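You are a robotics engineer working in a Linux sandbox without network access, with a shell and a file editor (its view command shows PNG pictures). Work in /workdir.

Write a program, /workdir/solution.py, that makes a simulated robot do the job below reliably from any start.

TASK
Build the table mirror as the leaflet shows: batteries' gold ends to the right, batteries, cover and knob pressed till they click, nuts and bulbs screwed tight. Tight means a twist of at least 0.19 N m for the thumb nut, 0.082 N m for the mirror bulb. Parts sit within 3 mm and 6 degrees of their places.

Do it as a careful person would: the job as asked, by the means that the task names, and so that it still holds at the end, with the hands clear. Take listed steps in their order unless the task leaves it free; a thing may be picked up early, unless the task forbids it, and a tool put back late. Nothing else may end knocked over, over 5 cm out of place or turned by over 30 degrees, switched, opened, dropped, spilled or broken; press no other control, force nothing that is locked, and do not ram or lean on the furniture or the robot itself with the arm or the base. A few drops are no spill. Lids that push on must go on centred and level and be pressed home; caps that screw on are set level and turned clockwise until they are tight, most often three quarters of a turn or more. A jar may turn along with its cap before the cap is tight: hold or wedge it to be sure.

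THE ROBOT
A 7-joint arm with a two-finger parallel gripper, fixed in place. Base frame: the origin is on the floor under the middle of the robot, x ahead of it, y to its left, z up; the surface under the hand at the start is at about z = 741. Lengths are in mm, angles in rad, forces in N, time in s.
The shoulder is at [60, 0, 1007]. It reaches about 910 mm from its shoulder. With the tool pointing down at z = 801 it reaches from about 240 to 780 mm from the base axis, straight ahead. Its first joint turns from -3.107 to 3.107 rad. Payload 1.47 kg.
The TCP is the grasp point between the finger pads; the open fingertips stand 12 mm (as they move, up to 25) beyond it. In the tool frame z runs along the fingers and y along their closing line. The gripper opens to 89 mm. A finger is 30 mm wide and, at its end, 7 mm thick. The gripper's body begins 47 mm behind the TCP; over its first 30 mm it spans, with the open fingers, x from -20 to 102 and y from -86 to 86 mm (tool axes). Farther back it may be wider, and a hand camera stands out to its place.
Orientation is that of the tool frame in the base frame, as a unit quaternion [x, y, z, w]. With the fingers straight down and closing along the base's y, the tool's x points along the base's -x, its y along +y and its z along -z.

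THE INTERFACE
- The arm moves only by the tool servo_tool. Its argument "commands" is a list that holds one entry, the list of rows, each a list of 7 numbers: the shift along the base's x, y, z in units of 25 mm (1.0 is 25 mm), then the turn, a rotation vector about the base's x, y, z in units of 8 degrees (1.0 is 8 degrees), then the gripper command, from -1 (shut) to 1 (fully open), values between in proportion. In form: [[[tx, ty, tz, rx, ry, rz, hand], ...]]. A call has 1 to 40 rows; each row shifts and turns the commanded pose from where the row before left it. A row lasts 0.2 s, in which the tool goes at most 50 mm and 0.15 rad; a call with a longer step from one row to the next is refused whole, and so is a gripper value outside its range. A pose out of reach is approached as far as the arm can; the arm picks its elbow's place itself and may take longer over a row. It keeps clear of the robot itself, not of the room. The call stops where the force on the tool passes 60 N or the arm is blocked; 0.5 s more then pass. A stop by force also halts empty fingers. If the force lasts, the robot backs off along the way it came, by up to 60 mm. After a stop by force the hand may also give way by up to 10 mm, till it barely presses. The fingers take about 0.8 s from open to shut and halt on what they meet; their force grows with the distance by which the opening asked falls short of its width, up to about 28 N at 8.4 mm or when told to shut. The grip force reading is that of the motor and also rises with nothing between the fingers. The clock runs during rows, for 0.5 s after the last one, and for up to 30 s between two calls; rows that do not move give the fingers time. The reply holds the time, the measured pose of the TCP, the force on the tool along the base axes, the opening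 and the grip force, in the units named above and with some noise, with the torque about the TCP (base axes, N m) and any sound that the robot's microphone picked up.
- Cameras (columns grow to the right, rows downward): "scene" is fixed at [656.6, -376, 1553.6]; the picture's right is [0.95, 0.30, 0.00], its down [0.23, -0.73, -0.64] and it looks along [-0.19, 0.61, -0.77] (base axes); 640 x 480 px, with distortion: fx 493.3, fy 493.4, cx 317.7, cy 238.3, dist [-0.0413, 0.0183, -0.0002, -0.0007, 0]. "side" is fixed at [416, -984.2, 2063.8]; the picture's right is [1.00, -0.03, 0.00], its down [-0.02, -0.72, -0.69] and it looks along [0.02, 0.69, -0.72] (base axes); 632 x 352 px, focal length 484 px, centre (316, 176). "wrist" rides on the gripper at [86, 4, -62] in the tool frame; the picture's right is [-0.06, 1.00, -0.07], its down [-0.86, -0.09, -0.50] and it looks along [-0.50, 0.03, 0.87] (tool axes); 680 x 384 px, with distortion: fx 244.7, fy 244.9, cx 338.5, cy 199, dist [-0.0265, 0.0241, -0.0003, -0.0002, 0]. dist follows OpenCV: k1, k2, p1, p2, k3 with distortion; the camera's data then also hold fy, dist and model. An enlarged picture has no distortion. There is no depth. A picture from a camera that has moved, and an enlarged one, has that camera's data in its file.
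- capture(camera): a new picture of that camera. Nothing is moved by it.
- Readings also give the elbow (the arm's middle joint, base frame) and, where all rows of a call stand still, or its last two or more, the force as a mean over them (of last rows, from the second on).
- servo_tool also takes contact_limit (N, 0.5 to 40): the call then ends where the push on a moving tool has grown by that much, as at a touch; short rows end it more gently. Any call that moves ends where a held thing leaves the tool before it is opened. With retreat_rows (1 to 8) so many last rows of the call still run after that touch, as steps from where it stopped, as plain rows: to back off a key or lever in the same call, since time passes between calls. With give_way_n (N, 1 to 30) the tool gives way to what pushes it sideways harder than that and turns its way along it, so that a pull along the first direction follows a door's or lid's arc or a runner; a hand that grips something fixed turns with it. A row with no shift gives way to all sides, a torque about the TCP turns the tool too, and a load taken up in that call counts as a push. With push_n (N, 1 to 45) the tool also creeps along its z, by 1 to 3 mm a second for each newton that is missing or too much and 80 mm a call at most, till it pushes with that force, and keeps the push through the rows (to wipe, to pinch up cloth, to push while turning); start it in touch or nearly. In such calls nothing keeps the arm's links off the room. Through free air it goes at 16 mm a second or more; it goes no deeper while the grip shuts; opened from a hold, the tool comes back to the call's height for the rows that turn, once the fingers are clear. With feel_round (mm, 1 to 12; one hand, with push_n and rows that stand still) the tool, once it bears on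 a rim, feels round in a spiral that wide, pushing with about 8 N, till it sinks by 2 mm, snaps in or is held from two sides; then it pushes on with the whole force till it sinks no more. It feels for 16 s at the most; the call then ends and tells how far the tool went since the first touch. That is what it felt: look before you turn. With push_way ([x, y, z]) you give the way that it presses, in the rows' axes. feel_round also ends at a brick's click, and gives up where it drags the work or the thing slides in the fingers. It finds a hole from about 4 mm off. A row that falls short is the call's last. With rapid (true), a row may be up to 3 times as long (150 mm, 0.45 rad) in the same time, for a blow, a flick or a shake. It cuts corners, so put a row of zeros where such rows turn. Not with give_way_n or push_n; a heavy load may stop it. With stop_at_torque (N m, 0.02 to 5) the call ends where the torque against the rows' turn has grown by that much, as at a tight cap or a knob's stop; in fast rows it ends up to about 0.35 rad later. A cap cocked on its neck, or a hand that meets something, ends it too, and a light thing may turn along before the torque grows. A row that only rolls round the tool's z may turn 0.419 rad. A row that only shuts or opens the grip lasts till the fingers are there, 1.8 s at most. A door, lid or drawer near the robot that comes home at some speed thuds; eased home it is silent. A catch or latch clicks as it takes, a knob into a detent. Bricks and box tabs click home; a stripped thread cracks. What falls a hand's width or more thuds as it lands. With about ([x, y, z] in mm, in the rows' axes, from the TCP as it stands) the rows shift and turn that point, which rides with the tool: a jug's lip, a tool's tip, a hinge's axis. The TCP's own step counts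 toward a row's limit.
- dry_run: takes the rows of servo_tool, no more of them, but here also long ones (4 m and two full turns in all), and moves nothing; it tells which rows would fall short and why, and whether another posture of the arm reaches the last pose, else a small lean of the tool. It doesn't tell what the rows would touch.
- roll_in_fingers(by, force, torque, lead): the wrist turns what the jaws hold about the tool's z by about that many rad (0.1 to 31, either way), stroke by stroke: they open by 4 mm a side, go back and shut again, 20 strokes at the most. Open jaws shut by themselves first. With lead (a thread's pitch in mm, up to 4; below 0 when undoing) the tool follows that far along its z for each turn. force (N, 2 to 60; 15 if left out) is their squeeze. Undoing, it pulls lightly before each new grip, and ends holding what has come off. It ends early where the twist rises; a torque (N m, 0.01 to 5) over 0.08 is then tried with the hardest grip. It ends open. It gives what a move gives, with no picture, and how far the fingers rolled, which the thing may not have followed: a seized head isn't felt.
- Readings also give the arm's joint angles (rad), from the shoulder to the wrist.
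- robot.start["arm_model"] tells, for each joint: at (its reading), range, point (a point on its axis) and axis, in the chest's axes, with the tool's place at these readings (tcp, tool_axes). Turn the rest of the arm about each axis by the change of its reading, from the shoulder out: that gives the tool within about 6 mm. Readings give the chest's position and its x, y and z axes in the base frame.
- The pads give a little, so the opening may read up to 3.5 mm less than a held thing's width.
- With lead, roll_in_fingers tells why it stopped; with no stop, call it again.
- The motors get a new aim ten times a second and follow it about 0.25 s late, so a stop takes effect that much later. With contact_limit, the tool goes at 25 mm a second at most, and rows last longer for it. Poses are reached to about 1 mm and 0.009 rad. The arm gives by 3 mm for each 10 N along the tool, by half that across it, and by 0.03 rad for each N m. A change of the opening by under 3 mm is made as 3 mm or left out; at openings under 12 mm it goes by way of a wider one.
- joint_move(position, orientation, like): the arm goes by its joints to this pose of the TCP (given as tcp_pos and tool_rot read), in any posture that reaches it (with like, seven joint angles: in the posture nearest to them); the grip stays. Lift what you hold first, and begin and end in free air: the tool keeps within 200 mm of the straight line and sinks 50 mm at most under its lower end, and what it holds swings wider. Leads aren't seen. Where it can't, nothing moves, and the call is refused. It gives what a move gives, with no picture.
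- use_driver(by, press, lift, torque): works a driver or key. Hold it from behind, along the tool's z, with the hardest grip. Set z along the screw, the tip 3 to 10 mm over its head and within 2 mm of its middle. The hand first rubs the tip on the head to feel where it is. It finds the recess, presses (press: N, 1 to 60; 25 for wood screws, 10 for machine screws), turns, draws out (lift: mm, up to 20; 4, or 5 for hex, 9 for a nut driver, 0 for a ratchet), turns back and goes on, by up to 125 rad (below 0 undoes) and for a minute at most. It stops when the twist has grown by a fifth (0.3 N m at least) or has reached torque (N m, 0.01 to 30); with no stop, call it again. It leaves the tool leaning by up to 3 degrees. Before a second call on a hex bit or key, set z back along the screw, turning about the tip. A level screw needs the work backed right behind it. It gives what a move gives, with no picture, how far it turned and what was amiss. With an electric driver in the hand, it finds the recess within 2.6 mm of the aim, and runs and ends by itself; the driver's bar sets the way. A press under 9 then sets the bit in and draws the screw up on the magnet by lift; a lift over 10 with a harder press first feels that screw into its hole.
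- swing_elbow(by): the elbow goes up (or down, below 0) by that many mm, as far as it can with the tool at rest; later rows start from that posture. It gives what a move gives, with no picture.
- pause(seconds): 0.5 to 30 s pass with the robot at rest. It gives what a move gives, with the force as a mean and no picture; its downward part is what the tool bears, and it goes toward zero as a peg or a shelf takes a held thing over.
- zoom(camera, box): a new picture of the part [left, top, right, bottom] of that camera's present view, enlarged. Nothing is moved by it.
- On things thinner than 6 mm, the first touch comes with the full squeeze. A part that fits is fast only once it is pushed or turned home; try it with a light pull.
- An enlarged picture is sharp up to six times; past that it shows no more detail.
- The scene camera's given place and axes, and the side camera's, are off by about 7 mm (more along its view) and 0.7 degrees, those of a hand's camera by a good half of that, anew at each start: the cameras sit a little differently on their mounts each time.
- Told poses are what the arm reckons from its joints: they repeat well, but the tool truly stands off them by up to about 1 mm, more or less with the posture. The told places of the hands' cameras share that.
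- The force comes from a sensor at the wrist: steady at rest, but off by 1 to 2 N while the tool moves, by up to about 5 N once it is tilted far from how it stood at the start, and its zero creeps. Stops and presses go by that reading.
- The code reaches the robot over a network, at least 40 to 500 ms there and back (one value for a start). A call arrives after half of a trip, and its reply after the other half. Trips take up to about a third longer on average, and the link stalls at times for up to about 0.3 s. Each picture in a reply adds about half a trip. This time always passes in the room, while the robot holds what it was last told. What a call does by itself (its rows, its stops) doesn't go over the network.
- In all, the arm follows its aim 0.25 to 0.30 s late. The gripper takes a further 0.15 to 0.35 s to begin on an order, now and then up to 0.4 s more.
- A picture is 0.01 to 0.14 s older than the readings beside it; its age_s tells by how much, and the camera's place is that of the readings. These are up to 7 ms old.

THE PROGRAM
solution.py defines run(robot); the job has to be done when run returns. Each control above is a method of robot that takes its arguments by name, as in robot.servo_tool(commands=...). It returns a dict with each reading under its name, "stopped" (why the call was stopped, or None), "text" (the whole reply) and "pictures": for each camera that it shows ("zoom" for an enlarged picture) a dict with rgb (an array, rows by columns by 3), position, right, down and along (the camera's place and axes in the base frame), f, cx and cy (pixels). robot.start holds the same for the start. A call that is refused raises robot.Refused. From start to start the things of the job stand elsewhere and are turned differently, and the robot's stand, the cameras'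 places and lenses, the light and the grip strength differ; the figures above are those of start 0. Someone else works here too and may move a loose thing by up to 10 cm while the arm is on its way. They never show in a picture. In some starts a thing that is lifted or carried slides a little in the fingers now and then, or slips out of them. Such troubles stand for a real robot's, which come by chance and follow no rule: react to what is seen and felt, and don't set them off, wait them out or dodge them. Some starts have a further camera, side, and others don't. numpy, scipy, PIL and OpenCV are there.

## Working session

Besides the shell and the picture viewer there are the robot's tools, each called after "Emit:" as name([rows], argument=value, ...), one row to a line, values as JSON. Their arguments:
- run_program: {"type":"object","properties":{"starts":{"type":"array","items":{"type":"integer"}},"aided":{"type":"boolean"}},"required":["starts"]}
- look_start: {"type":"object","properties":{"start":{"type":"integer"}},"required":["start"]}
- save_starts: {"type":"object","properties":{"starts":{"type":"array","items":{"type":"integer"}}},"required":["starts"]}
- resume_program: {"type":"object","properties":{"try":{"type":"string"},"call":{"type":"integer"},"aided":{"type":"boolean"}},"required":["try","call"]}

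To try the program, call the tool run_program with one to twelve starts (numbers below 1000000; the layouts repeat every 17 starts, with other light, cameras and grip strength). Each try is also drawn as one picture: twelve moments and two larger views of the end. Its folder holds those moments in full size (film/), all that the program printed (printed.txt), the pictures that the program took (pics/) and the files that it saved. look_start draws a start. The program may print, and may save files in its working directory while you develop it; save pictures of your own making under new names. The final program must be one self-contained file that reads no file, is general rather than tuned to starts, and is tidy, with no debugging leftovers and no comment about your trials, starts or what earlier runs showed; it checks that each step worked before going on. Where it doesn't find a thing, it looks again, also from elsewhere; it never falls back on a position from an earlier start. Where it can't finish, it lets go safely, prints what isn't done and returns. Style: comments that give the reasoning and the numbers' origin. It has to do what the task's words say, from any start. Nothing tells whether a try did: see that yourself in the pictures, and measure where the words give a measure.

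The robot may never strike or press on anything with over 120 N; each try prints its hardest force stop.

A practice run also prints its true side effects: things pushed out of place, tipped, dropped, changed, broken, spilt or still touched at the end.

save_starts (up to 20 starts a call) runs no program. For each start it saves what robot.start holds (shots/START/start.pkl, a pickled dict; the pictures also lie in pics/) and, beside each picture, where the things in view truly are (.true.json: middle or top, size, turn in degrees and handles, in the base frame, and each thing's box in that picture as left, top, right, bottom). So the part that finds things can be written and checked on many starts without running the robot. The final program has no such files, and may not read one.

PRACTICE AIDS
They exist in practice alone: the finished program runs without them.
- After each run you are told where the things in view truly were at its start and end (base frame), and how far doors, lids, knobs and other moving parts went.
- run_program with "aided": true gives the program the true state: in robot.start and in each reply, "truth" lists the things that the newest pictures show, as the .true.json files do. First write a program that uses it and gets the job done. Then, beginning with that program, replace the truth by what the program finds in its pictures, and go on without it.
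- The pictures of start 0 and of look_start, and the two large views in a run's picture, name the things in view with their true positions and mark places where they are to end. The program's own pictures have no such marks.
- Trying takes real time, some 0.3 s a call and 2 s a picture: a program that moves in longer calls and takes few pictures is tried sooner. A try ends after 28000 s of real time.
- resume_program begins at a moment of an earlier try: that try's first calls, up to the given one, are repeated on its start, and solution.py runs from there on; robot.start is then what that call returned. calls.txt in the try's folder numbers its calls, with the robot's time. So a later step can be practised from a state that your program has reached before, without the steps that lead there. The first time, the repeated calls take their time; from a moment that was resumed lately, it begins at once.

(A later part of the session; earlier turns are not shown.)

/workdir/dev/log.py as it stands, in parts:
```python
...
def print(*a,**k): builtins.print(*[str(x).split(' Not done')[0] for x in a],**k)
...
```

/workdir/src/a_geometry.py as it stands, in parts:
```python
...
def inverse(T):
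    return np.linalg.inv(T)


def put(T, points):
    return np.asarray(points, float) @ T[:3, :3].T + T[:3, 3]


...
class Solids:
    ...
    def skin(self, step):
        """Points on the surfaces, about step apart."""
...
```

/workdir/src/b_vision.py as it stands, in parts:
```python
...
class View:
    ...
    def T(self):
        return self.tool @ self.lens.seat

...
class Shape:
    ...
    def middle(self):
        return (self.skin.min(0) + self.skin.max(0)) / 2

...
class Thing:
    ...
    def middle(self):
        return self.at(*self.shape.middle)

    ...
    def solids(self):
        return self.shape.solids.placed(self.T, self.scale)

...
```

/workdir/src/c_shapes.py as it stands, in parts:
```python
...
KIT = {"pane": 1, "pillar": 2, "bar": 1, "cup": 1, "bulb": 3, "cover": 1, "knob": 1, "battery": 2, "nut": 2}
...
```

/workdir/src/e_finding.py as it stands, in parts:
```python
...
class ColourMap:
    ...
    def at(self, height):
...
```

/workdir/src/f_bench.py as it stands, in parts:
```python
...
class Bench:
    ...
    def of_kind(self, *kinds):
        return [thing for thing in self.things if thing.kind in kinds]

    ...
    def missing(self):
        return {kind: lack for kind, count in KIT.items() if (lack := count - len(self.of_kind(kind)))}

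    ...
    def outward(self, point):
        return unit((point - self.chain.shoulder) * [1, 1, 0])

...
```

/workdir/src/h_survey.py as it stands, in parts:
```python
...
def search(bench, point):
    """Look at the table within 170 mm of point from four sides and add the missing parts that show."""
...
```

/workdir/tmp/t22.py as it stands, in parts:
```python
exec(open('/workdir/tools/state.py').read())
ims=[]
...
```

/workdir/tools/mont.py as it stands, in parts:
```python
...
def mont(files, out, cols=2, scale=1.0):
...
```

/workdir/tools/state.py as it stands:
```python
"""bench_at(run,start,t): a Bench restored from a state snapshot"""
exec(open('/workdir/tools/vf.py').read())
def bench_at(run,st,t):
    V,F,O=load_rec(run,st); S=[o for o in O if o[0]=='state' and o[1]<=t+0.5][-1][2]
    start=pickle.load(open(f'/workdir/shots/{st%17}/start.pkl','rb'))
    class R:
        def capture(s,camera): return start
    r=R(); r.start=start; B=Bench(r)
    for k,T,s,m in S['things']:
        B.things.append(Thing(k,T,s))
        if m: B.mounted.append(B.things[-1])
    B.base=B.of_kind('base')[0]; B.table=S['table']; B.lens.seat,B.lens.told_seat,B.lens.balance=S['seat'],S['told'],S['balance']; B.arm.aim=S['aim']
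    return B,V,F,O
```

```bash
cd /workdir && cat > tmp/t24.py <<'E'
import re,glob,collections
D=collections.defaultdict(list); C=collections.defaultdict(list)
for f in sorted(glob.glob('/workdir/runs/014_start*/log.txt')):
    st=re.search(r'start(\d+)',f)[1]; chk=False
    for l in open(f):
        if m:=re.match(r'===== mount (.*) t',l): k=m[1].split()[-1]; chk=False
        if l.startswith(' < lower'): D[k].append(round(float(re.findall(r'-?\d+\.\d*',l)[2]),1))
        if l.startswith(' > check_seat'): chk=True
        if l.startswith('  fit'): sh=float(re.search(r'share (\S+)',l)[1])
        if chk and l.startswith(' < offset'): C[k].append([sh]+[float(x) for x in re.findall(r'-?\d+\.\d*',l)[:3]]); chk=False
import numpy as np
for k in D: c=np.array(C[k]); print(k,'lower z',min(D[k]),np.median(D[k]),max(D[k]),'| check share',c[:,0].min(),'beside',c[:,1].max(),'over',c[:,2].min(),np.median(c[:,2]).round(1),c[:,2].max(),'ang',c[:,3].max())
print(D['nut'],D['bulb'])
E
python3 tmp/t24.py; cat > tools/plan.py <<'E'
exec(open('/workdir/tools/state.py').read())
RUNS=[('013',s) for s in (3,9,10,14)]+[('014',s) for s in (0,1,2,4,5,6,7,8,11,12,15,16)]
def first_state(run,st):
    t=float(re.search(r'===== mount .* t (\S+)',open(f'/workdir/runs/{run}_start{st}/log.txt').read())[1]); return bench_at(run,st,t)
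import re
def sketch(B,label,extra=()):
    rack=B.of_kind('rack')[0]; im=np.full((300,330,3),255,np.uint8); s=B.scale
    P=lambda p:(put(inverse(rack.T),p)[...,:2]/s*[1,-1]+[165,172]).round().astype(np.int32)
    for t in sorted(B.things,key=lambda t:t.middle[2]+100*(t.kind in KIT)):
        if t.kind in('tray','rack'):
            for k in range(len(t.shape.solids.T)): cv2.polylines(im,[cv2.convexHull(P(t.solids()[[k]].skin(100)))],True,(0,90,160),1)
        else:
            col={'bulb':(200,120,0),'battery':(0,0,0),'nut':(0,170,220)}.get(t.kind,(180,120,220))
            cv2.polylines(im,[cv2.convexHull(P(t.skin()))],True,col,2 if t.lying else 1,cv2.LINE_AA)
            if t.kind=='bulb': cv2.putText(im,'r%d z%d %d'%(np.hypot(*(t.middle-B.chain.shoulder)[:2]),(t.middle[2]-B.table)/s,np.degrees(np.arcsin(np.clip(t.T[2,2],-1,1)))),tuple(map(int,P(t.middle)+[-40,4])),0,0.36,(0,0,255),1,cv2.LINE_AA)
    c=rack.at(0,0,0); a=P(c-B.outward(c)*25)-P(c); cv2.arrowedLine(im,(15,262),tuple(map(int,a+[15,262])),(0,150,0),2); cv2.putText(im,label,(2,14),0,0.55,(0,0,0),2)
    return im
E
cat > tmp/t25.py <<'E'
exec(open('/workdir/tools/plan.py').read())
ims=[]
for run,st in RUNS[4:]:
    B,V,F,O=first_state(run,st); ims.append(sketch(B,'%d s%.2f'%(st,B.scale))); print(st,B.missing(),len(B.of_kind('leaflet')),len(B.of_kind('tray')),end='; ')
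mont(ims,'/workdir/tmp/a.png',4,1)
E
python3 tmp/t25.py
```

```text
battery lower z 25.8 28.0 30.0 | check share 0.85 beside 0.83 over 0.67 1.1 2.13 ang 4.09
cover lower z 31.5 32.5 33.2 | check share 0.98 beside 0.58 over -0.01 0.4 0.74 ang 2.29
pillar lower z 30.7 31.5 32.5 | check share 0.95 beside 2.48 over -2.03 -1.0 0.09 ang 1.67
pane lower z 33.1 36.45 38.2 | check share 0.9 beside 1.38 over -0.44 -0.3 0.19 ang 1.25
bar lower z 160.7 161.4 162.1 | check share 0.87 beside 0.89 over -0.85 -0.2 0.34 ang 0.68
nut lower z 178.3 184.2 186.5 | check share 0.81 beside 0.93 over -1.75 -0.5 0.46 ang 1.02
bulb lower z 183.2 185.2 186.4 | check share 0.81 beside 1.22 over -0.53 1.0 1.63 ang 1.07
cup lower z 30.9 31.4 32.1 | check share 0.92 beside 0.96 over -0.6 -0.2 0.48 ang 1.3
knob lower z 31.6 32.5 33.2 | check share 0.95 beside 0.63 over -0.17 0.1 0.37 ang 0.85
[184.4, 184.6, 183.1, 183.3, 185.7, 184.0, 184.4, 184.1, 178.3, 184.4, 184.3, 183.9, 183.9, 184.7, 184.7, 183.4, 183.8, 183.2, 183.8, 186.5, 186.2, 185.4] [185.7, 185.2, 185.1, 186.4, 186.4, 184.8, 183.2, 185.0, 186.3, 185.8, 186.3, 184.6, 184.3]
0 {} 1 2; 1 {} 1 2; 2 {} 1 2; 4 {} 1 2; 5 {} 1 2; 6 {} 1 2; 7 {} 1 2; 8 {'bulb': 1} 1 2; 11 {'bulb': 1} 1 2; 12 {'nut': 1} 1 2; 15 {} 1 2; 16 {} 1 2; 
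```

View /workdir/tmp/a.png

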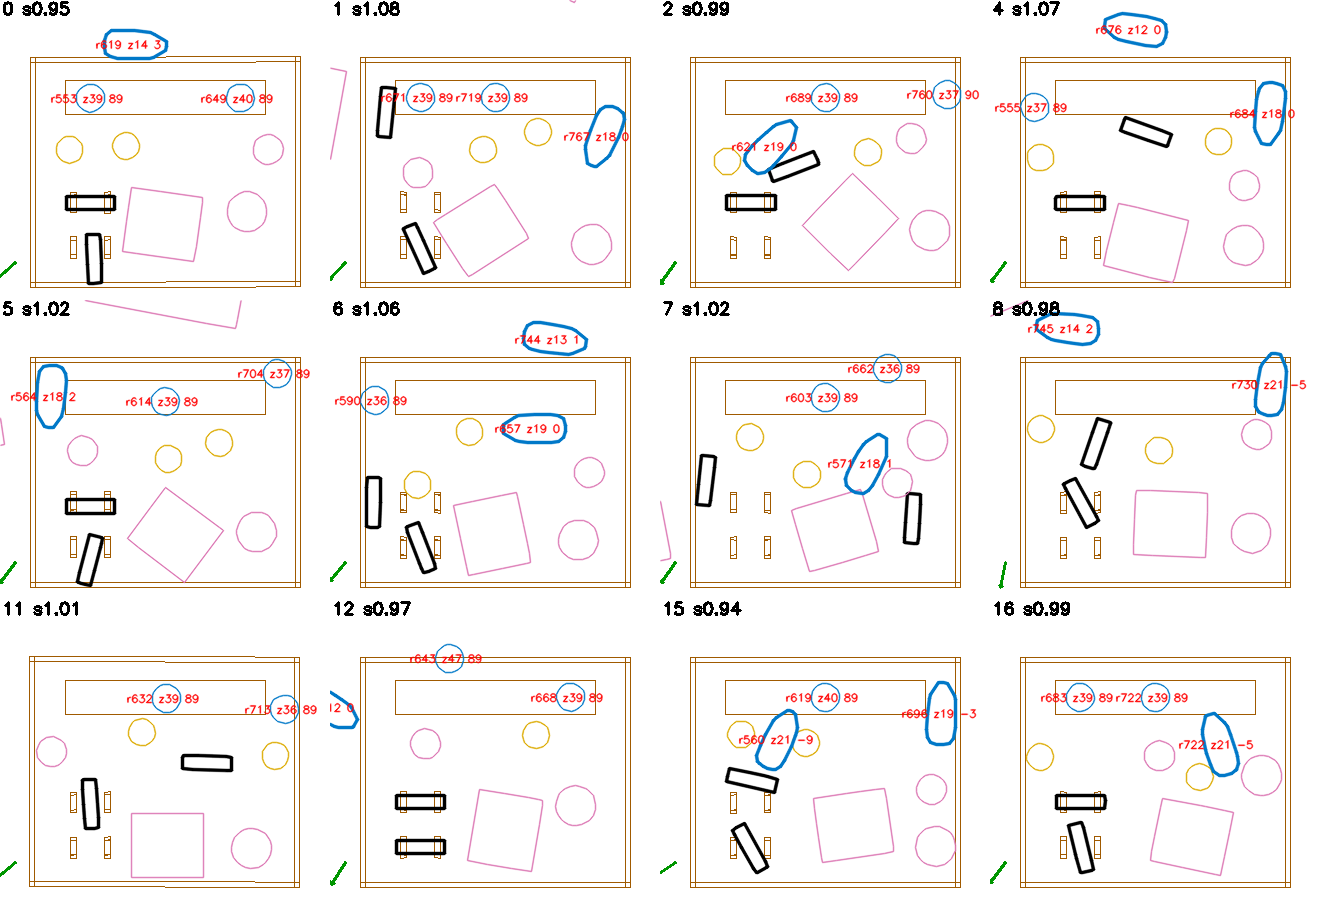

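```bash
cd /workdir && ls && wc -l src/*.py dev/*.py tools/*.py && cat src/a_geometry.py src/c_shapes.py
```

```text
dev
pics
runs
shots
solution.py
src
start0
tmp
tools
   167 src/a_geometry.py
   335 src/b_vision.py
   182 src/c_shapes.py
   172 src/d_arm.py
    93 src/e_finding.py
   127 src/f_bench.py
   113 src/g_grasps.py
   161 src/h_survey.py
   166 src/i_handling.py
   265 src/j_job.py
    23 dev/aid.py
    98 dev/exp1.py
    18 dev/exp2.py
    27 dev/exp3.py
     6 dev/goon.py
    70 dev/log.py
    15 dev/twist.py
    34 tools/ba0.py
     7 tools/build.py
    34 tools/dev.py
    11 tools/ed.py
    46 tools/explib.py
    15 tools/ext.py
    14 tools/leaf.py
    17 tools/lg.py
   112 tools/mock.py
    12 tools/mont.py
    26 tools/ortho.py
    17 tools/plan.py
    51 tools/refine.py
     9 tools/show.py
    16 tools/sm.py
    13 tools/state.py
    25 tools/vf.py
  2497 total
import contextlib
import functools
import itertools
from collections import namedtuple

import cv2
import numpy as np
from scipy.spatial import cKDTree
from scipy.spatial.transform import Rotation

# ---------------------------------------------------------------------------
# Geometry. Poses are 4 x 4 matrices; lengths are in mm and angles in rad.
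# ---------------------------------------------------------------------------

X, Y, Z = np.eye(3)


def unit(v):
    v = np.asarray(v, float)
    return v / np.maximum(np.linalg.norm(v, axis=-1, keepdims=True), 1e-12)


def wrap(angle):
    return (angle + np.pi) % (2 * np.pi) - np.pi


def heading(v):
    return float(np.arctan2(v[1], v[0]))


def level(angle):
    """The horizontal unit vector with this heading."""
    return np.array([np.cos(angle), np.sin(angle), 0.0])


def pose(axes=np.eye(3), at=(0, 0, 0)):
    T = np.eye(4)
    T[:3, :3], T[:3, 3] = axes, at
    return T


def shift(by):
    return pose(at=by)


def raised(T, by):
    return shift(by * Z) @ T


def turn(rotvec):
    return pose(Rotation.from_rotvec(rotvec).as_matrix())


def frame(z, x, at=(0, 0, 0)):
    """The pose with this z axis whose x axis is as near as can be to x."""
    z = unit(z)
    y = unit(np.cross(z, x))
    return pose(np.c_[np.cross(y, z), y, z], at)


def inverse(T):
    return np.linalg.inv(T)


def put(T, points):
    return np.asarray(points, float) @ T[:3, :3].T + T[:3, 3]


def turn_between(A, B):
    """The rotation vector, in the base's axes, that takes pose A to pose B."""
    return Rotation.from_matrix(B[:3, :3] @ A[:3, :3].T).as_rotvec()


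def angle_between(a, b):
    return float(np.arccos(np.clip(unit(a) @ unit(b), -1, 1)))


def gap(A, B):
    return float(np.linalg.norm(A[:3, 3] - B[:3, 3]))


class Solids:
    """A set of boxes and cylinders (axis z), for clearances and sight lines."""

    def __init__(self, poses=(), halves=(), rounds=()):
        self.T = np.reshape(poses, (-1, 4, 4))
        self.half = np.reshape(halves, (-1, 3)).astype(float)
        self.round = np.array(rounds, bool)

    @staticmethod
    def box(xs, ys, zs):
        span = np.array([xs, ys, zs], float)
        return Solids(shift(span.mean(1)), np.ptp(span, axis=1) / 2, [False])

    @staticmethod
    def cylinder(radius, zs, at=(0, 0)):
        return Solids(shift([*at, np.mean(zs)]), [radius, radius, np.ptp(zs) / 2], [True])

    def __add__(self, other):
        return Solids(np.r_[self.T, other.T], np.r_[self.half, other.half], np.r_[self.round, other.round])

    def __getitem__(self, which):
        return Solids(self.T[which], self.half[which], self.round[which])

    def placed(self, T, scale=1.0):
        scaled = self.T.copy()
        scaled[:, :3, 3] *= scale
        return Solids(T @ scaled, self.half * scale, self.round)

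    def near(self, point, reach):
        return self[self.distances([point])[:, 0] < reach]

    def _local(self, points):
        return (np.asarray(points, float)[None] - self.T[:, None, :3, 3]) @ self.T[:, :3, :3]

    def distances(self, points):
        q = np.abs(self._local(points))
        q[self.round, :, 0] = np.hypot(q[self.round, :, 0], q[self.round, :, 1])
        q[self.round, :, 1] = 0
        q -= self.half[:, None]
        return np.linalg.norm(np.maximum(q, 0), axis=2) + np.minimum(q.max(2), 0)

    def distance(self, points):
        """Signed distance from each point to the nearest solid."""
        return self.distances(points).min(0, initial=1e3)

    def hide(self, eye, points, grow):
        """Which points lie behind a solid, as seen from eye, if the solids are larger by grow."""
        o = self._local([eye])
        d = self._local(points) - o + 1e-9
        half = np.maximum(self.half + grow, 1e-3)[:, None]
        a, b = (-half - o) / d, (half - o) / d
        enter, leave = np.minimum(a, b).max(2), np.maximum(a, b).min(2)
        o, d, radius = o[self.round, :, :2], d[self.round, :, :2], half[self.round, :, 0]
        dd, od = (d * d).sum(2), (o * d).sum(2)
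        root = np.sqrt(np.maximum(od ** 2 - dd * ((o * o).sum(2) - radius ** 2), 0))
        enter[self.round] = np.maximum(enter[self.round], (-od - root) / dd)
        leave[self.round] = np.minimum(leave[self.round], (-od + root) / dd)
        return ((enter < leave) & (enter < 1) & (enter > 0)).any(0)

    def skin(self, step):
        """Points on the surfaces, about step apart."""
        parts = []
        for T, half, is_round in zip(self.T, self.half, self.round):
            ticks = [np.linspace(-1, 1, int(np.ceil(2 * h / step)) + 1) for h in half]
            q = np.stack(np.meshgrid(*ticks), -1).reshape(-1, 3)
            q = q[np.abs(q).max(1) == 1]
            if is_round:
                q[:, :2] = unit(q[:, :2]) * np.abs(q[:, :2]).max(1, keepdims=True)
            parts.append(put(T, q * half))
        return np.concatenate(parts)


class Hull:
    """Points on solids that move with the tool, to measure their room."""

    def __init__(self, solids):
        self.centres, self.radii = solids.T[:, :3, 3], np.linalg.norm(solids.half, axis=1)
        steps = np.maximum(self.radii / 8, 3)
        self.skins = [solids[[k]].skin(step) for k, step in enumerate(steps)]
        self.allowance = steps - 3      # large solids have fewer points and are given more room for it

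    def clearance(self, T, obstacles, enough):
        """The least distance to the obstacles at tool pose T, if it is less than enough."""
        close = obstacles.distances(put(T, self.centres)) - self.radii - self.allowance < enough
        return min([enough] + [obstacles[close[:, k]].distance(put(T, self.skins[k])).min() - self.allowance[k]
                               for k in np.flatnonzero(close.any(0))])
# ---------------------------------------------------------------------------
# Models. The kit's measures are those of the leaflet's plan view and of
# close-ups, for a base 260 mm long; all parts share one size factor.
# ---------------------------------------------------------------------------

KIT = {"pane": 1, "pillar": 2, "bar": 1, "cup": 1, "bulb": 3, "cover": 1, "knob": 1, "battery": 2, "nut": 2}
DECK = 31.0                   # the base's top face
ROD_X, ROD_Y, ROD_TOP = 100.0, 44.0, 192.5
WELL_Y, CELL_PITCH = -26.0, 28.0
PLUS_X = 42.0                 # the red marks, at the batteries' gold ends
CUP_AT, KNOB_AT = (-85.0, -30.0), (85.0, -30.0)
SHAFT_TOP = 43.0
PILLAR_TOP, PANE_TOP = 130.0, 124.0
BAR_TOP, SOCKET_TOP, SOCKET_PITCH = 16.0, 29.5, 52.0
NUT_TOP, KNOB_TOP, CUP_TOP, COVER_TOP, BULB_TOP = 14.2, 17.0, 55.0, 14.0, 62.0
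CELL_RADIUS, CELL_HALF, BULB_RADIUS = 7.0, 24.3, 14.0
TRAY_FLOOR, RIM_TOP, RACK_TOP = 5.0, 15.5, 20.0
# A thread's pitch, the twist to ask for, and the part's width and the fingertips' height on it while it is turned.
Thread = namedtuple("Thread", "pitch torque width tips")
THREADS = {"nut": Thread(1.25, 0.24, 26.8, 4), "bulb": Thread(2.75, 0.11, 28, 28)}


def base_shape():
    shape = Shape()
    shape.block((-130, 130), (-70, 70), (3.3, DECK - 0.2), WHITE, corner=14, solid=False)
    wx, wy = 26.5, (WELL_Y - 31.2, WELL_Y + 31.2)
    for xs, ys in (((-130, -wx), (-70, 70)), ((wx, 130), (-70, 70)), ((-wx, wx), (-70, wy[0])), ((-wx, wx), (wy[1], 70))):
        shape.block(xs, ys, (0, DECK))
    shape.block((-wx, wx), wy, (0, 10))
    for k, side in enumerate((-1, 1)):
        shape.line((side * wx, wy[0], DECK), (side * wx, wy[1], DECK), Z, -side * X, ANY)
        shape.line((-wx, wy[k], DECK), (wx, wy[k], DECK), Z, -side * Y, ANY)
        y = WELL_Y + side * CELL_PITCH / 2
        for a, b in ((3.2, 0.6), (0.6, 3.2)):
            shape.patch((PLUS_X - a, PLUS_X + a), (y - b, y + b), DECK, RED)
        shape.lathe([(4, DECK + 6), (4, ROD_TOP - 1.7), (2.9, ROD_TOP)], STEEL, (side * ROD_X, ROD_Y), smooth=True)
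        xs = sorted((side * 84.3, side * 112))
        shape.patch(xs, (ROD_Y - 10.6, ROD_Y + 10.6), DECK + 4.7, ANY)
    shape.hole(20.5, DECK + 7, CUP_AT)
    shape.hole(23.4, DECK + 7, CUP_AT)
    shape.lathe([(3, DECK), (3, SHAFT_TOP - 1), (2.2, SHAFT_TOP)], ANY, KNOB_AT)
    return shape


def turned_shape(profile, colour, bore=0.0, smooth=False):
    shape = Shape()
    shape.lathe(profile, colour, smooth=smooth)
    if bore:
        shape.hole(bore, profile[-1][1])
    return shape


def battery_shape():
    """Its z runs from the middle to the gold end."""
    shape = Shape()
    shape.lathe([(CELL_RADIUS, -CELL_HALF), (CELL_RADIUS, 9.3)], DARK, smooth=True)
    shape.rings.pop()
    shape.rings.append((9.3 * Z, CELL_RADIUS, (1, 0), (0, 1), DARK, True))
    shape.lathe([(CELL_RADIUS, 9.3), (CELL_RADIUS, CELL_HALF)], BRASS, smooth=True)
    shape.rings.pop(-2)
    return shape


def cover_shape():
    shape = Shape()
    shape.block((-32, 32), (-36, 36), (1.3, 2.6), PINK, corner=4, solid=False)
    shape.block((-32, 32), (-36, 36), (0, 2.6))
    shape.block((-16, 16), (-6, 6), (2.6, COVER_TOP))
    return shape


def pillar_shape():
    """Its z is the bore's axis and its x points out of the groove."""
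    shape = Shape()
    shape.block((-11, 15), (-10, 10), (0, PILLAR_TOP), PINK)
    shape.lines = [line for line in shape.lines if not (line[0][0] == line[1][0] == 15 and line[0][1] != line[1][1])]
    for side in (-1, 1):
        shape.line((15, side * 4.2, PILLAR_TOP), (15, side * 10, PILLAR_TOP), X, Z, PINK)
        shape.line((15, side * 2.6, 0), (15, side * 10, 0), X, -Z, PINK)
        shape.line((15, side * 2.6, 0), (15, side * 2.6, PILLAR_TOP - 8), X, side * Y, ANY, True)
    shape.hole(4.6, PILLAR_TOP)
    return shape


def pane_shape():
    """Its faces mirror the room, so only the bluish rims are of use."""
    shape = Shape()
    shape.block((-91.5, 91.5), (-2, 2), (0, PANE_TOP))
    shape.patch((-91.5, 91.5), (-2, 2), PANE_TOP, GLASS)
    for x, y in itertools.product((-1, 1), repeat=2):
        shape.line((91.5 * x, 2 * y, 0), (91.5 * x, 2 * y, PANE_TOP), x * X, y * Y, ANY)
    return shape


def bar_shape():
    shape = Shape()
    shape.block((-118, 118), (-16, 16), (0, BAR_TOP), WHITE)
    for side in (-1, 1):
        shape.hole(4.5, BAR_TOP, (side * ROD_X, 0))
    for k in (-1, 0, 1):
        shape.lathe([(11.3, BAR_TOP), (11.3, SOCKET_TOP - 0.6), (10.7, SOCKET_TOP)], ANY, (k * SOCKET_PITCH, 0))
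        shape.hole(6.7, SOCKET_TOP, (k * SOCKET_PITCH, 0))
    return shape


def tray_shape():
    shape = Shape()
    shape.block((-135, 135), (-115, 115), (0, RIM_TOP), WARM, corner=14, solid=False)
    shape.block((-135, 135), (-115, 115), (0, TRAY_FLOOR))
    for side in (-1, 1):
        shape.block(sorted((side * 130, side * 135)), (-115, 115), (0, RIM_TOP))
        shape.block((-135, 135), sorted((side * 110, side * 115)), (0, RIM_TOP))
    return shape


def rack_shape():
    """The bulb rack and the battery cradles of one of the trays, in that tray's axes."""
    shape = Shape()
    shape.block((-100, 100), (58, 92), (TRAY_FLOOR, RACK_TOP), ANY)
    for x in (-75, 0, 75):
        shape.hole(7, RACK_TOP, (x, 75))
    for x, y in itertools.product((-92, -58), (-30, -75)):
        shape.block((x - 3, x + 3), (y - 7.5, y + 7.5), (TRAY_FLOOR, 9))
        for side in (-9, 9):
            shape.block((x - 3, x + 3), (y + side - 1.5, y + side + 1.5), (TRAY_FLOOR, 17.3))
            shape.patch((x - 2.8, x + 2.8), (y + side - 1.3, y + side + 1.3), 17.3, ANY)
    return shape


def leaflet_shape(height=297):
    """An A3 board that leans back; its origin is the middle of its lower edge."""
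    shape, board = Shape(), turn(1.10 * X)
    shape.patch((-210, 210), (0, height), 0, WHITE)
    shape.lines = [(*put(board, line[:4]), *line[4:]) for line in shape.lines[:3]]     # the top is out of view
    shape.solids = Solids.box((-210, 210), (0, 297), (-6, 0)).placed(board)
    return shape


SHAPES = {
    "leaflet": leaflet_shape(),
    "base": base_shape(), "battery": battery_shape(), "cover": cover_shape(), "pillar": pillar_shape(),
    "pane": pane_shape(), "bar": bar_shape(), "tray": tray_shape(), "rack": rack_shape(),
    "nut": turned_shape([(13.4, 4.3), (13.4, NUT_TOP - 0.5), (12.9, NUT_TOP)], BRASS, 4.3),
    "knob": turned_shape([(15, 0), (15, KNOB_TOP - 1), (14, KNOB_TOP)], PINK),
    "cup": turned_shape([(19.9, 1), (19.9, CUP_TOP - 0.5), (19.4, CUP_TOP)], ANY, 16.8),
    "bulb": turned_shape([(10.6, 12), (13, 16), (13, 24.5), (14, 32), (14, 48), (12.1, 55), (7, 60.1),
                          (0, BULB_TOP)], CREAM, smooth=True),
}
SHAPES["bulb"].lathe([(3.5, 0.3), (5.7, 2.5), (5.7, 12)], ANY, smooth=True)
SHAPES["nut"].solids += Solids.cylinder(9, (0, 4.3))


def symmetries(kind):
    """The turns that leave a thing as it is; round ones are tried every 10 degrees."""
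    count = {"pillar": 1, "base": 1, "leaflet": 1, "cover": 2, "pane": 2, "bar": 2, "tray": 2}.get(kind, 36)
    return np.array([turn(2 * np.pi * k / count * Z) for k in range(count)])


def fingertip(width):
    """How far the fingertips stand beyond the TCP: they swing on links of 55 mm."""
    return float(np.sqrt(55.0 ** 2 - (width / 2 - 8.9) ** 2) - 30.0)


def hand_solids(width, with_camera=True):
    """The hand in the tool's axes: finger plates, their ribs and links, the body and the camera."""
    tip, solids = fingertip(width), Solids()
    for side in (-1, 1):
        for x, inner, outer, back, front in ((16, 0, 7, 40, 0), (8, 7, 13.5, 42, 8), (13, 2, 17.5, 56, 40),
                                             (6, 15, 33, 70, 50), (6, 30, 51 - width / 9, 90, 60)):
            ys = side * (width / 2 + inner), side * (width / 2 + outer)
            solids += Solids.box((-x, x), ys, (tip - back, tip - front))
    solids += Solids.box((-22, 31), (-52, 52), (-80, -47)) + Solids.box((-38, 38), (-52, 52), (-160, -80))
    if with_camera:
        solids += Solids.box((-56, -32), (-22, 22), (-122, -80)) + Solids.cylinder(45, (-260, -160))
        solids += Solids.box(*[(-17, 17)] * 3).placed(shift([95, 0, -81]) @ turn(-0.52 * Y))
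        solids += Solids.box((36, 90), (-7, 7), (-130, -88))
    return solids


@functools.cache
def hand_hull(width):
    return Hull(hand_solids(width))
```

```bash
cd /workdir && cat src/f_bench.py src/g_grasps.py
```

```text
# ---------------------------------------------------------------------------
# The bench: what stands where, and how the hand gets about and looks at it.
# ---------------------------------------------------------------------------

class Bench:
    """All things that have been found, and the one in the hand with its pose in the tool's axes."""

    def __init__(self, robot):
        self.arm = Arm(robot)
        self.chain, self.lens = self.arm.chain, self.arm.lens
        self.table = 741.0          # as the task tells it, to about 1 cm, until it is measured
        self.things, self.mounted, self.failed_grips, self.base = [], [], [], None
        self.held = self.in_hand = self.taken_from = self.last_seen = None

    @property
    def scale(self):
        return self.base.scale if self.base else 1.0

    def of_kind(self, *kinds):
        return [thing for thing in self.things if thing.kind in kinds]

    def loose(self, near, *kinds):
        """The parts that are not mounted yet, the nearest first."""
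        return sorted((thing for thing in self.of_kind(*kinds or KIT) if thing not in self.mounted),
                      key=lambda thing: thing.solids().distance([near])[0])

    def missing(self):
        return {kind: lack for kind, count in KIT.items() if (lack := count - len(self.of_kind(kind)))}

    def forget(self, thing):
        """Strike out a part that is not where it was thought to be."""
        self.things.remove(thing)
        self.last_seen = thing.middle

    def obstacles(self, *left_out):
        table = Solids.box((-2e3, 2e3), (-2e3, 2e3), (self.table - 200, self.table))
        return table + all_solids(t for t in self.things if t is not self.held and t not in left_out)

    def hulls(self, width):
        """The hand and what it holds, with room for that to slide 15 mm down the fingers."""
        hulls = [hand_hull(round(width))]
        if self.held:
            hulls.append(Hull(all_solids(self.held.moved(shift(by * Z) @ self.in_hand) for by in (0, 15))))
        return hulls

    def outward(self, point):
        return unit((point - self.chain.shoulder) * [1, 1, 0])

    def within_reach(self, T):
        """T, drawn towards the middle of the arm's range as far as is needed."""
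        if self.chain.ease(T)[0] > 0:
            return T
        way = self.outward(T[:3, 3])
        way *= np.sign(430 - way @ (T[:3, 3] - self.chain.shoulder))
        poses = [shift(way * by) @ T for by in range(0, 240, 6)]
        return poses[np.argmax(self.chain.ease(poses) > 0)]

    def forearm_room(self, joints, obstacles):
        """The clearance of the wrist and the forearm, taken as 55 mm in radius."""
        points = self.chain.forward(np.atleast_2d(joints))[2]
        return obstacles.distance(np.linspace(points[5], points[3], 10).reshape(-1, 3)).min() - 55

    def climb(self, start, height):
        """Poses from start straight up to height, or inwards too where the reach ends."""
        poses = line(start, raised(start, height - start[2, 3]), 25) if height > start[2, 3] + 1 else []
        return [start] + [self.within_reach(T) for T in poses]

    def travel(self, goal):
        """Go up, across by the joints and down to goal, as low as leaves 18 mm round the hand and what it holds."""
        arm, obstacles = self.arm, self.obstacles()
        hulls = self.hulls(max(arm.width, arm.opening))
        while min(hull.clearance(goal, obstacles, 3) for hull in hulls) < 3:
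            goal = self.within_reach(raised(goal, 10))      # something is in the way there: stop higher
        most, way = 0.0, None
        for height in min(arm.aim[2, 3], goal[2, 3]) + np.arange(0, 420, 25):
            up, down = self.climb(arm.aim, height), self.climb(goal, height)
            first, last = self.chain.solve([up[-1], down[-1]])[0]
            joints = np.linspace(first, last, int(np.abs(last - first) @ [40, 25, 0, 25, 15, 15, 8]) + 3)
            across = list(self.chain.forward(joints)[0])
            bent = [T for leg in (up, down) for T in leg if np.hypot(*(T - leg[0])[:2, 3]) > 1]
            room = self.forearm_room(joints, obstacles)
            for T, hull in itertools.product(across + bent, hulls):
                if (room := hull.clearance(T, obstacles, min(room, 18))) <= most:
                    break
            if room > most:
                most, way = room, (up[1:], across, down[::-1])
            if room >= 18:
                break
        if way is None:
            raise Setback("there is no free way for the hand")
        up, across, down = way
        if up:
            arm.move(up)
        if not arm.swing(down[0]):
            arm.move(across[1:-1] + down[:1])
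        if down[1:]:
            arm.move(down[1:], rest=1)

    def viewpoint(self, point, distance, camera_side, aside=0.0, lean=0.0):
        """A tool pose that shows point 0.25 rad from the tool's axis, clear of the fingers, and aside rad sideways."""
        T = frame(-Z, level(camera_side)) @ turn(lean * Y)
        sight = unit([-0.25, np.tan(aside), 1])
        return shift(point) @ T @ shift(-self.lens.seat[:3, 3] - distance * sight)

    def stereo(self, point, distance, left_out=()):
        """Two tool poses that show point freely from directions 0.8 rad apart, the nearer pose first."""
        obstacles, screens, hull = self.obstacles(), self.obstacles(*left_out), hand_hull(round(OPEN))
        now, best = np.array(self.arm.reading["joint angles"]), (np.inf, None)
        for farther, side, lean in itertools.product((0, 50, 100, 160), np.radians(range(0, 360, 30)), (0, 0.25)):
            cost = farther / 60 + lean
            if cost >= best[0]:
                continue
            pair = np.array([self.viewpoint(point, distance + farther, side, aside, lean) for aside in (-0.4, 0.4)])
            joints, ease = self.chain.solve(pair)
            away = np.abs(joints - now).sum(1)
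            cost += 0.15 * away.min()
            if cost < best[0] and ease.min() > 0 and min(hull.clearance(T, obstacles, 20) for T in pair) >= 20:
                spots = point + 8 * np.array([X, -X, Y, -Y]) + 8 * Z
                cost += sum(screens.hide((T @ self.lens.seat)[:3, 3], spots, 0).sum() for T in pair)
                best = min(best, (cost, pair[np.argsort(away)]), key=lambda choice: choice[0])
        if best[1] is None:
            raise Setback("the camera cannot get a view of it")
        return best[1]

    def look_down_on(self, point, distance, aside, lean):
        """Take the hand high over point, with the camera on its far side."""
        self.travel(self.within_reach(self.viewpoint(point, distance, heading(self.outward(point)), aside, lean)))
# ---------------------------------------------------------------------------
# Choosing a grasp that has room and reach both where a part lies and where it goes.
# ---------------------------------------------------------------------------

# A family of grasps: the closing line and the width there, the middle of the gripped faces,
# the leans round the closing line (degrees), how far the fingertips pass that middle (best
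# first), how far the pads may sit aside, and an extra cost. Costs only rank the choices.
Family = namedtuple("Family", "across width middle leans depths asides cost")
FAMILIES = {
    "battery": [Family(Y, 14, (0, 0, 0), (90, 80, 100), (5.5, 4, 2.5), (0, 6, 12), 0),
                Family(Z, 48.6, (0, 0, 0), (0,), (5, 2, 0, -2), (0, 6, 11, 15), 0.3)],
    "cover": [Family(Y, 12, (0, 0, 8.3), (0,), (4,), (0, 6), 0), Family(Y, 12, (0, 0, 8.3), (12,), (1,), (0,), 1),
              Family(X, 32, (0, 0, 8.3), (0, 12), (4, 1), (0,), 1)],
    "pillar": [Family(across, width, (2, 0, 115), (0, 12, 25, 45), (16, 8, 0), (0,), cost)
               for across, width, cost in ((Y, 20, 0), (-Y, 20, 0), (X, 26, 0.3), (-X, 26, 0.3))],
    "pane": [Family(Y, 4, (0, 0, 112), (0, 12), (16,), (0,), 0)],
    "bar": [Family(Y, 32, (0, 0, 8), (0,), (6, 3), (0, 12), 0)],
    "nut": [Family(Y, 26.8, (0, 0, 9.2), (0, 10, 20), (7, 4, 1, -2), (0, 5, 9, 12), 0)],
    "knob": [Family(Y, 30, (0, 0, 8.5), (0, 10, 20, 30), (6.5, 3, -1), (0, 5, 9), 0)],
    "cup": [Family(Y, 40, (0, 0, 42), (0, 10, 20, 30, 45), (14, 6), (0, 6), 0)],
    "bulb": [Family(Y, 28, (0, 0, 40), (0, 10, 20), (12, 6), (0, 6), 0),
             Family(Y, 28, (0, 0, 32), (35, 45, 55), (6, 3.5, 1, -1.5, -4), (0,), 0.1),
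             Family(Y, 28, (0, 0, 36), (90, 75, 105), (9, 5, 3, 1.8), (0, 8), 0.2),
             Family(Z, 62, (0, 0, 31), (0,), (9, 5), (0, 6), 2)],
}
Grasp = namedtuple("Grasp", "cost T width")                 # T is the tool's pose in the part's axes
Stance = namedtuple("Stance", "cost which opening")         # one of several tool poses, and how wide to open there
Plan = namedtuple("Plan", "cost grasp start opening goal parting")
NO_STANCE = Stance(np.inf, None, None)


def grasps(thing):
    found = []
    for family in FAMILIES[thing.kind]:
        down = -X if family.across[2] else -Z
        square = frame(down, np.cross(family.across, down), np.multiply(family.middle, thing.scale))
        width = family.width * thing.scale
        for lean, depth, aside in itertools.product(family.leans, family.depths, family.asides):
            for signed_lean, signed_aside in itertools.product({lean, -lean}, {aside, -aside}):
                T = square @ turn(np.radians(signed_lean) * Y) @ shift([signed_aside, 0, depth - fingertip(width)])
                found.append(Grasp(family.cost + 0.25 * family.depths.index(depth) + (aside / 12) ** 2, T, width))
    return sorted(found, key=lambda grasp: grasp.cost)


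def backed(T, by):
    """The tool pose T, drawn back by the steepest way that keeps the pads in their planes."""
    return shift(by * unit(Z - T[2, 1] * T[:3, 1])) @ T


def stand_off(T, rise):
    """Where the hand waits over its goal T: up, and back so that the camera sees past the part."""
    return shift((rise + 22) * Z - 20 * unit(T[:3, 0] * [1, 1, 0])) @ T


def best_stance(bench, poses, width, obstacles, rise, limit=np.inf, gaps=(6, 3.5, 2)):
    """The best of these tool poses for the hand to come down to, round something of that width."""
    tilts = np.arccos(np.clip(-poses[:, 2, 2], -1, 1))
    usable = np.flatnonzero(tilts < 1.1)
    if not len(usable):
        return NO_STANCE
    joints, ease = bench.chain.solve(np.r_[poses[usable], [stand_off(T, rise) for T in poses[usable]]])
    ease = ease.reshape(2, -1).min(0)
    costs = np.where(ease > 0, 0.8 * tilts[usable] + 2 * np.maximum(0.25 - ease, 0), np.inf)
    costs += 0.02 * np.abs(joints[:len(usable), 6] - bench.arm.reading["joint angles"][6])
    for failed in bench.failed_grips:       # what has not worked is tried again last
        near = np.linalg.norm(poses[usable, :3, 3] - failed[:3, 3], axis=1) < 6
        costs += near & (np.abs(poses[usable, :3, 1] @ failed[:3, 1]) > 0.95)
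    best = NO_STANCE
    for k in np.argsort(costs):
        T = poses[usable[k]]
        if costs[k] >= min(best.cost, limit):
            break
        way = [backed(T, 12)] + [raised(backed(T, 35), by) for by in (0, 30, 65, 105, 145)]
        # 0.5 mm is what poses are known to; with 2 mm there is room to spare.
        shut = hand_hull(round(width)).clearance(T, obstacles, 2)
        for rank, side_gap in enumerate(gaps if shut > 0.5 else ()):
            hull = hand_hull(round(width + 2 * side_gap))
            room = min(shut, hull.clearance(T, obstacles, 2))
            cost = costs[k] + 0.2 * rank + 0.5 * (2 - room) ** 2
            if (room > 0.5 and cost < min(best.cost, limit) and bench.forearm_room(joints[k], obstacles) > 10
                    and all(hull.clearance(step, obstacles, 1) > 0.5 for step in way)):
                best = Stance(cost, usable[k], width + 2 * side_gap)
    return best


def suits_mounting(kind, grasp):
    """What is screwed must be held along its axis. A battery gets into its well only if held square by its sides."""
    if kind in THREADS:
        return np.abs(grasp.T[:2, 2:]).max() < 1e-3
    return kind != "battery" or np.abs(grasp.T[2, 1:]).max() < 1e-3


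def plan_move(bench, thing, goals, rise, to_mount=False, left_out=()):
    """The cheapest way to take thing to one of the goal poses, or None."""
    obstacles, turns = bench.obstacles(thing, *left_out), symmetries(thing.kind)
    if thing.lying and len(turns) > 2:
        thing.T = frame(thing.T[:3, 2], Z, thing.T[:3, 3])
    starts, ends = thing.T @ turns, np.concatenate([goal @ turns for goal in goals])
    if to_mount and thing.kind == "battery":        # from a leaning finger it would roll off askew
        ends = ends[np.abs(ends[:, 2, 1]) < 1e-3]
    best, limit = None, np.inf
    for grasp in grasps(thing):
        if grasp.cost >= limit or (to_mount and not suits_mounting(thing.kind, grasp)):
            continue
        take = best_stance(bench, starts @ grasp.T, grasp.width, obstacles, 22, limit - grasp.cost)
        if take is NO_STANCE:
            continue
        leave = best_stance(bench, ends @ grasp.T, grasp.width, obstacles, rise, limit - grasp.cost - take.cost,
                            gaps=(3, 2, 1.5))
        if leave is not NO_STANCE:
            limit = grasp.cost + take.cost + leave.cost
            best = Plan(limit, grasp, starts[take.which], take.opening, ends[leave.which], leave.opening)
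    return best
```

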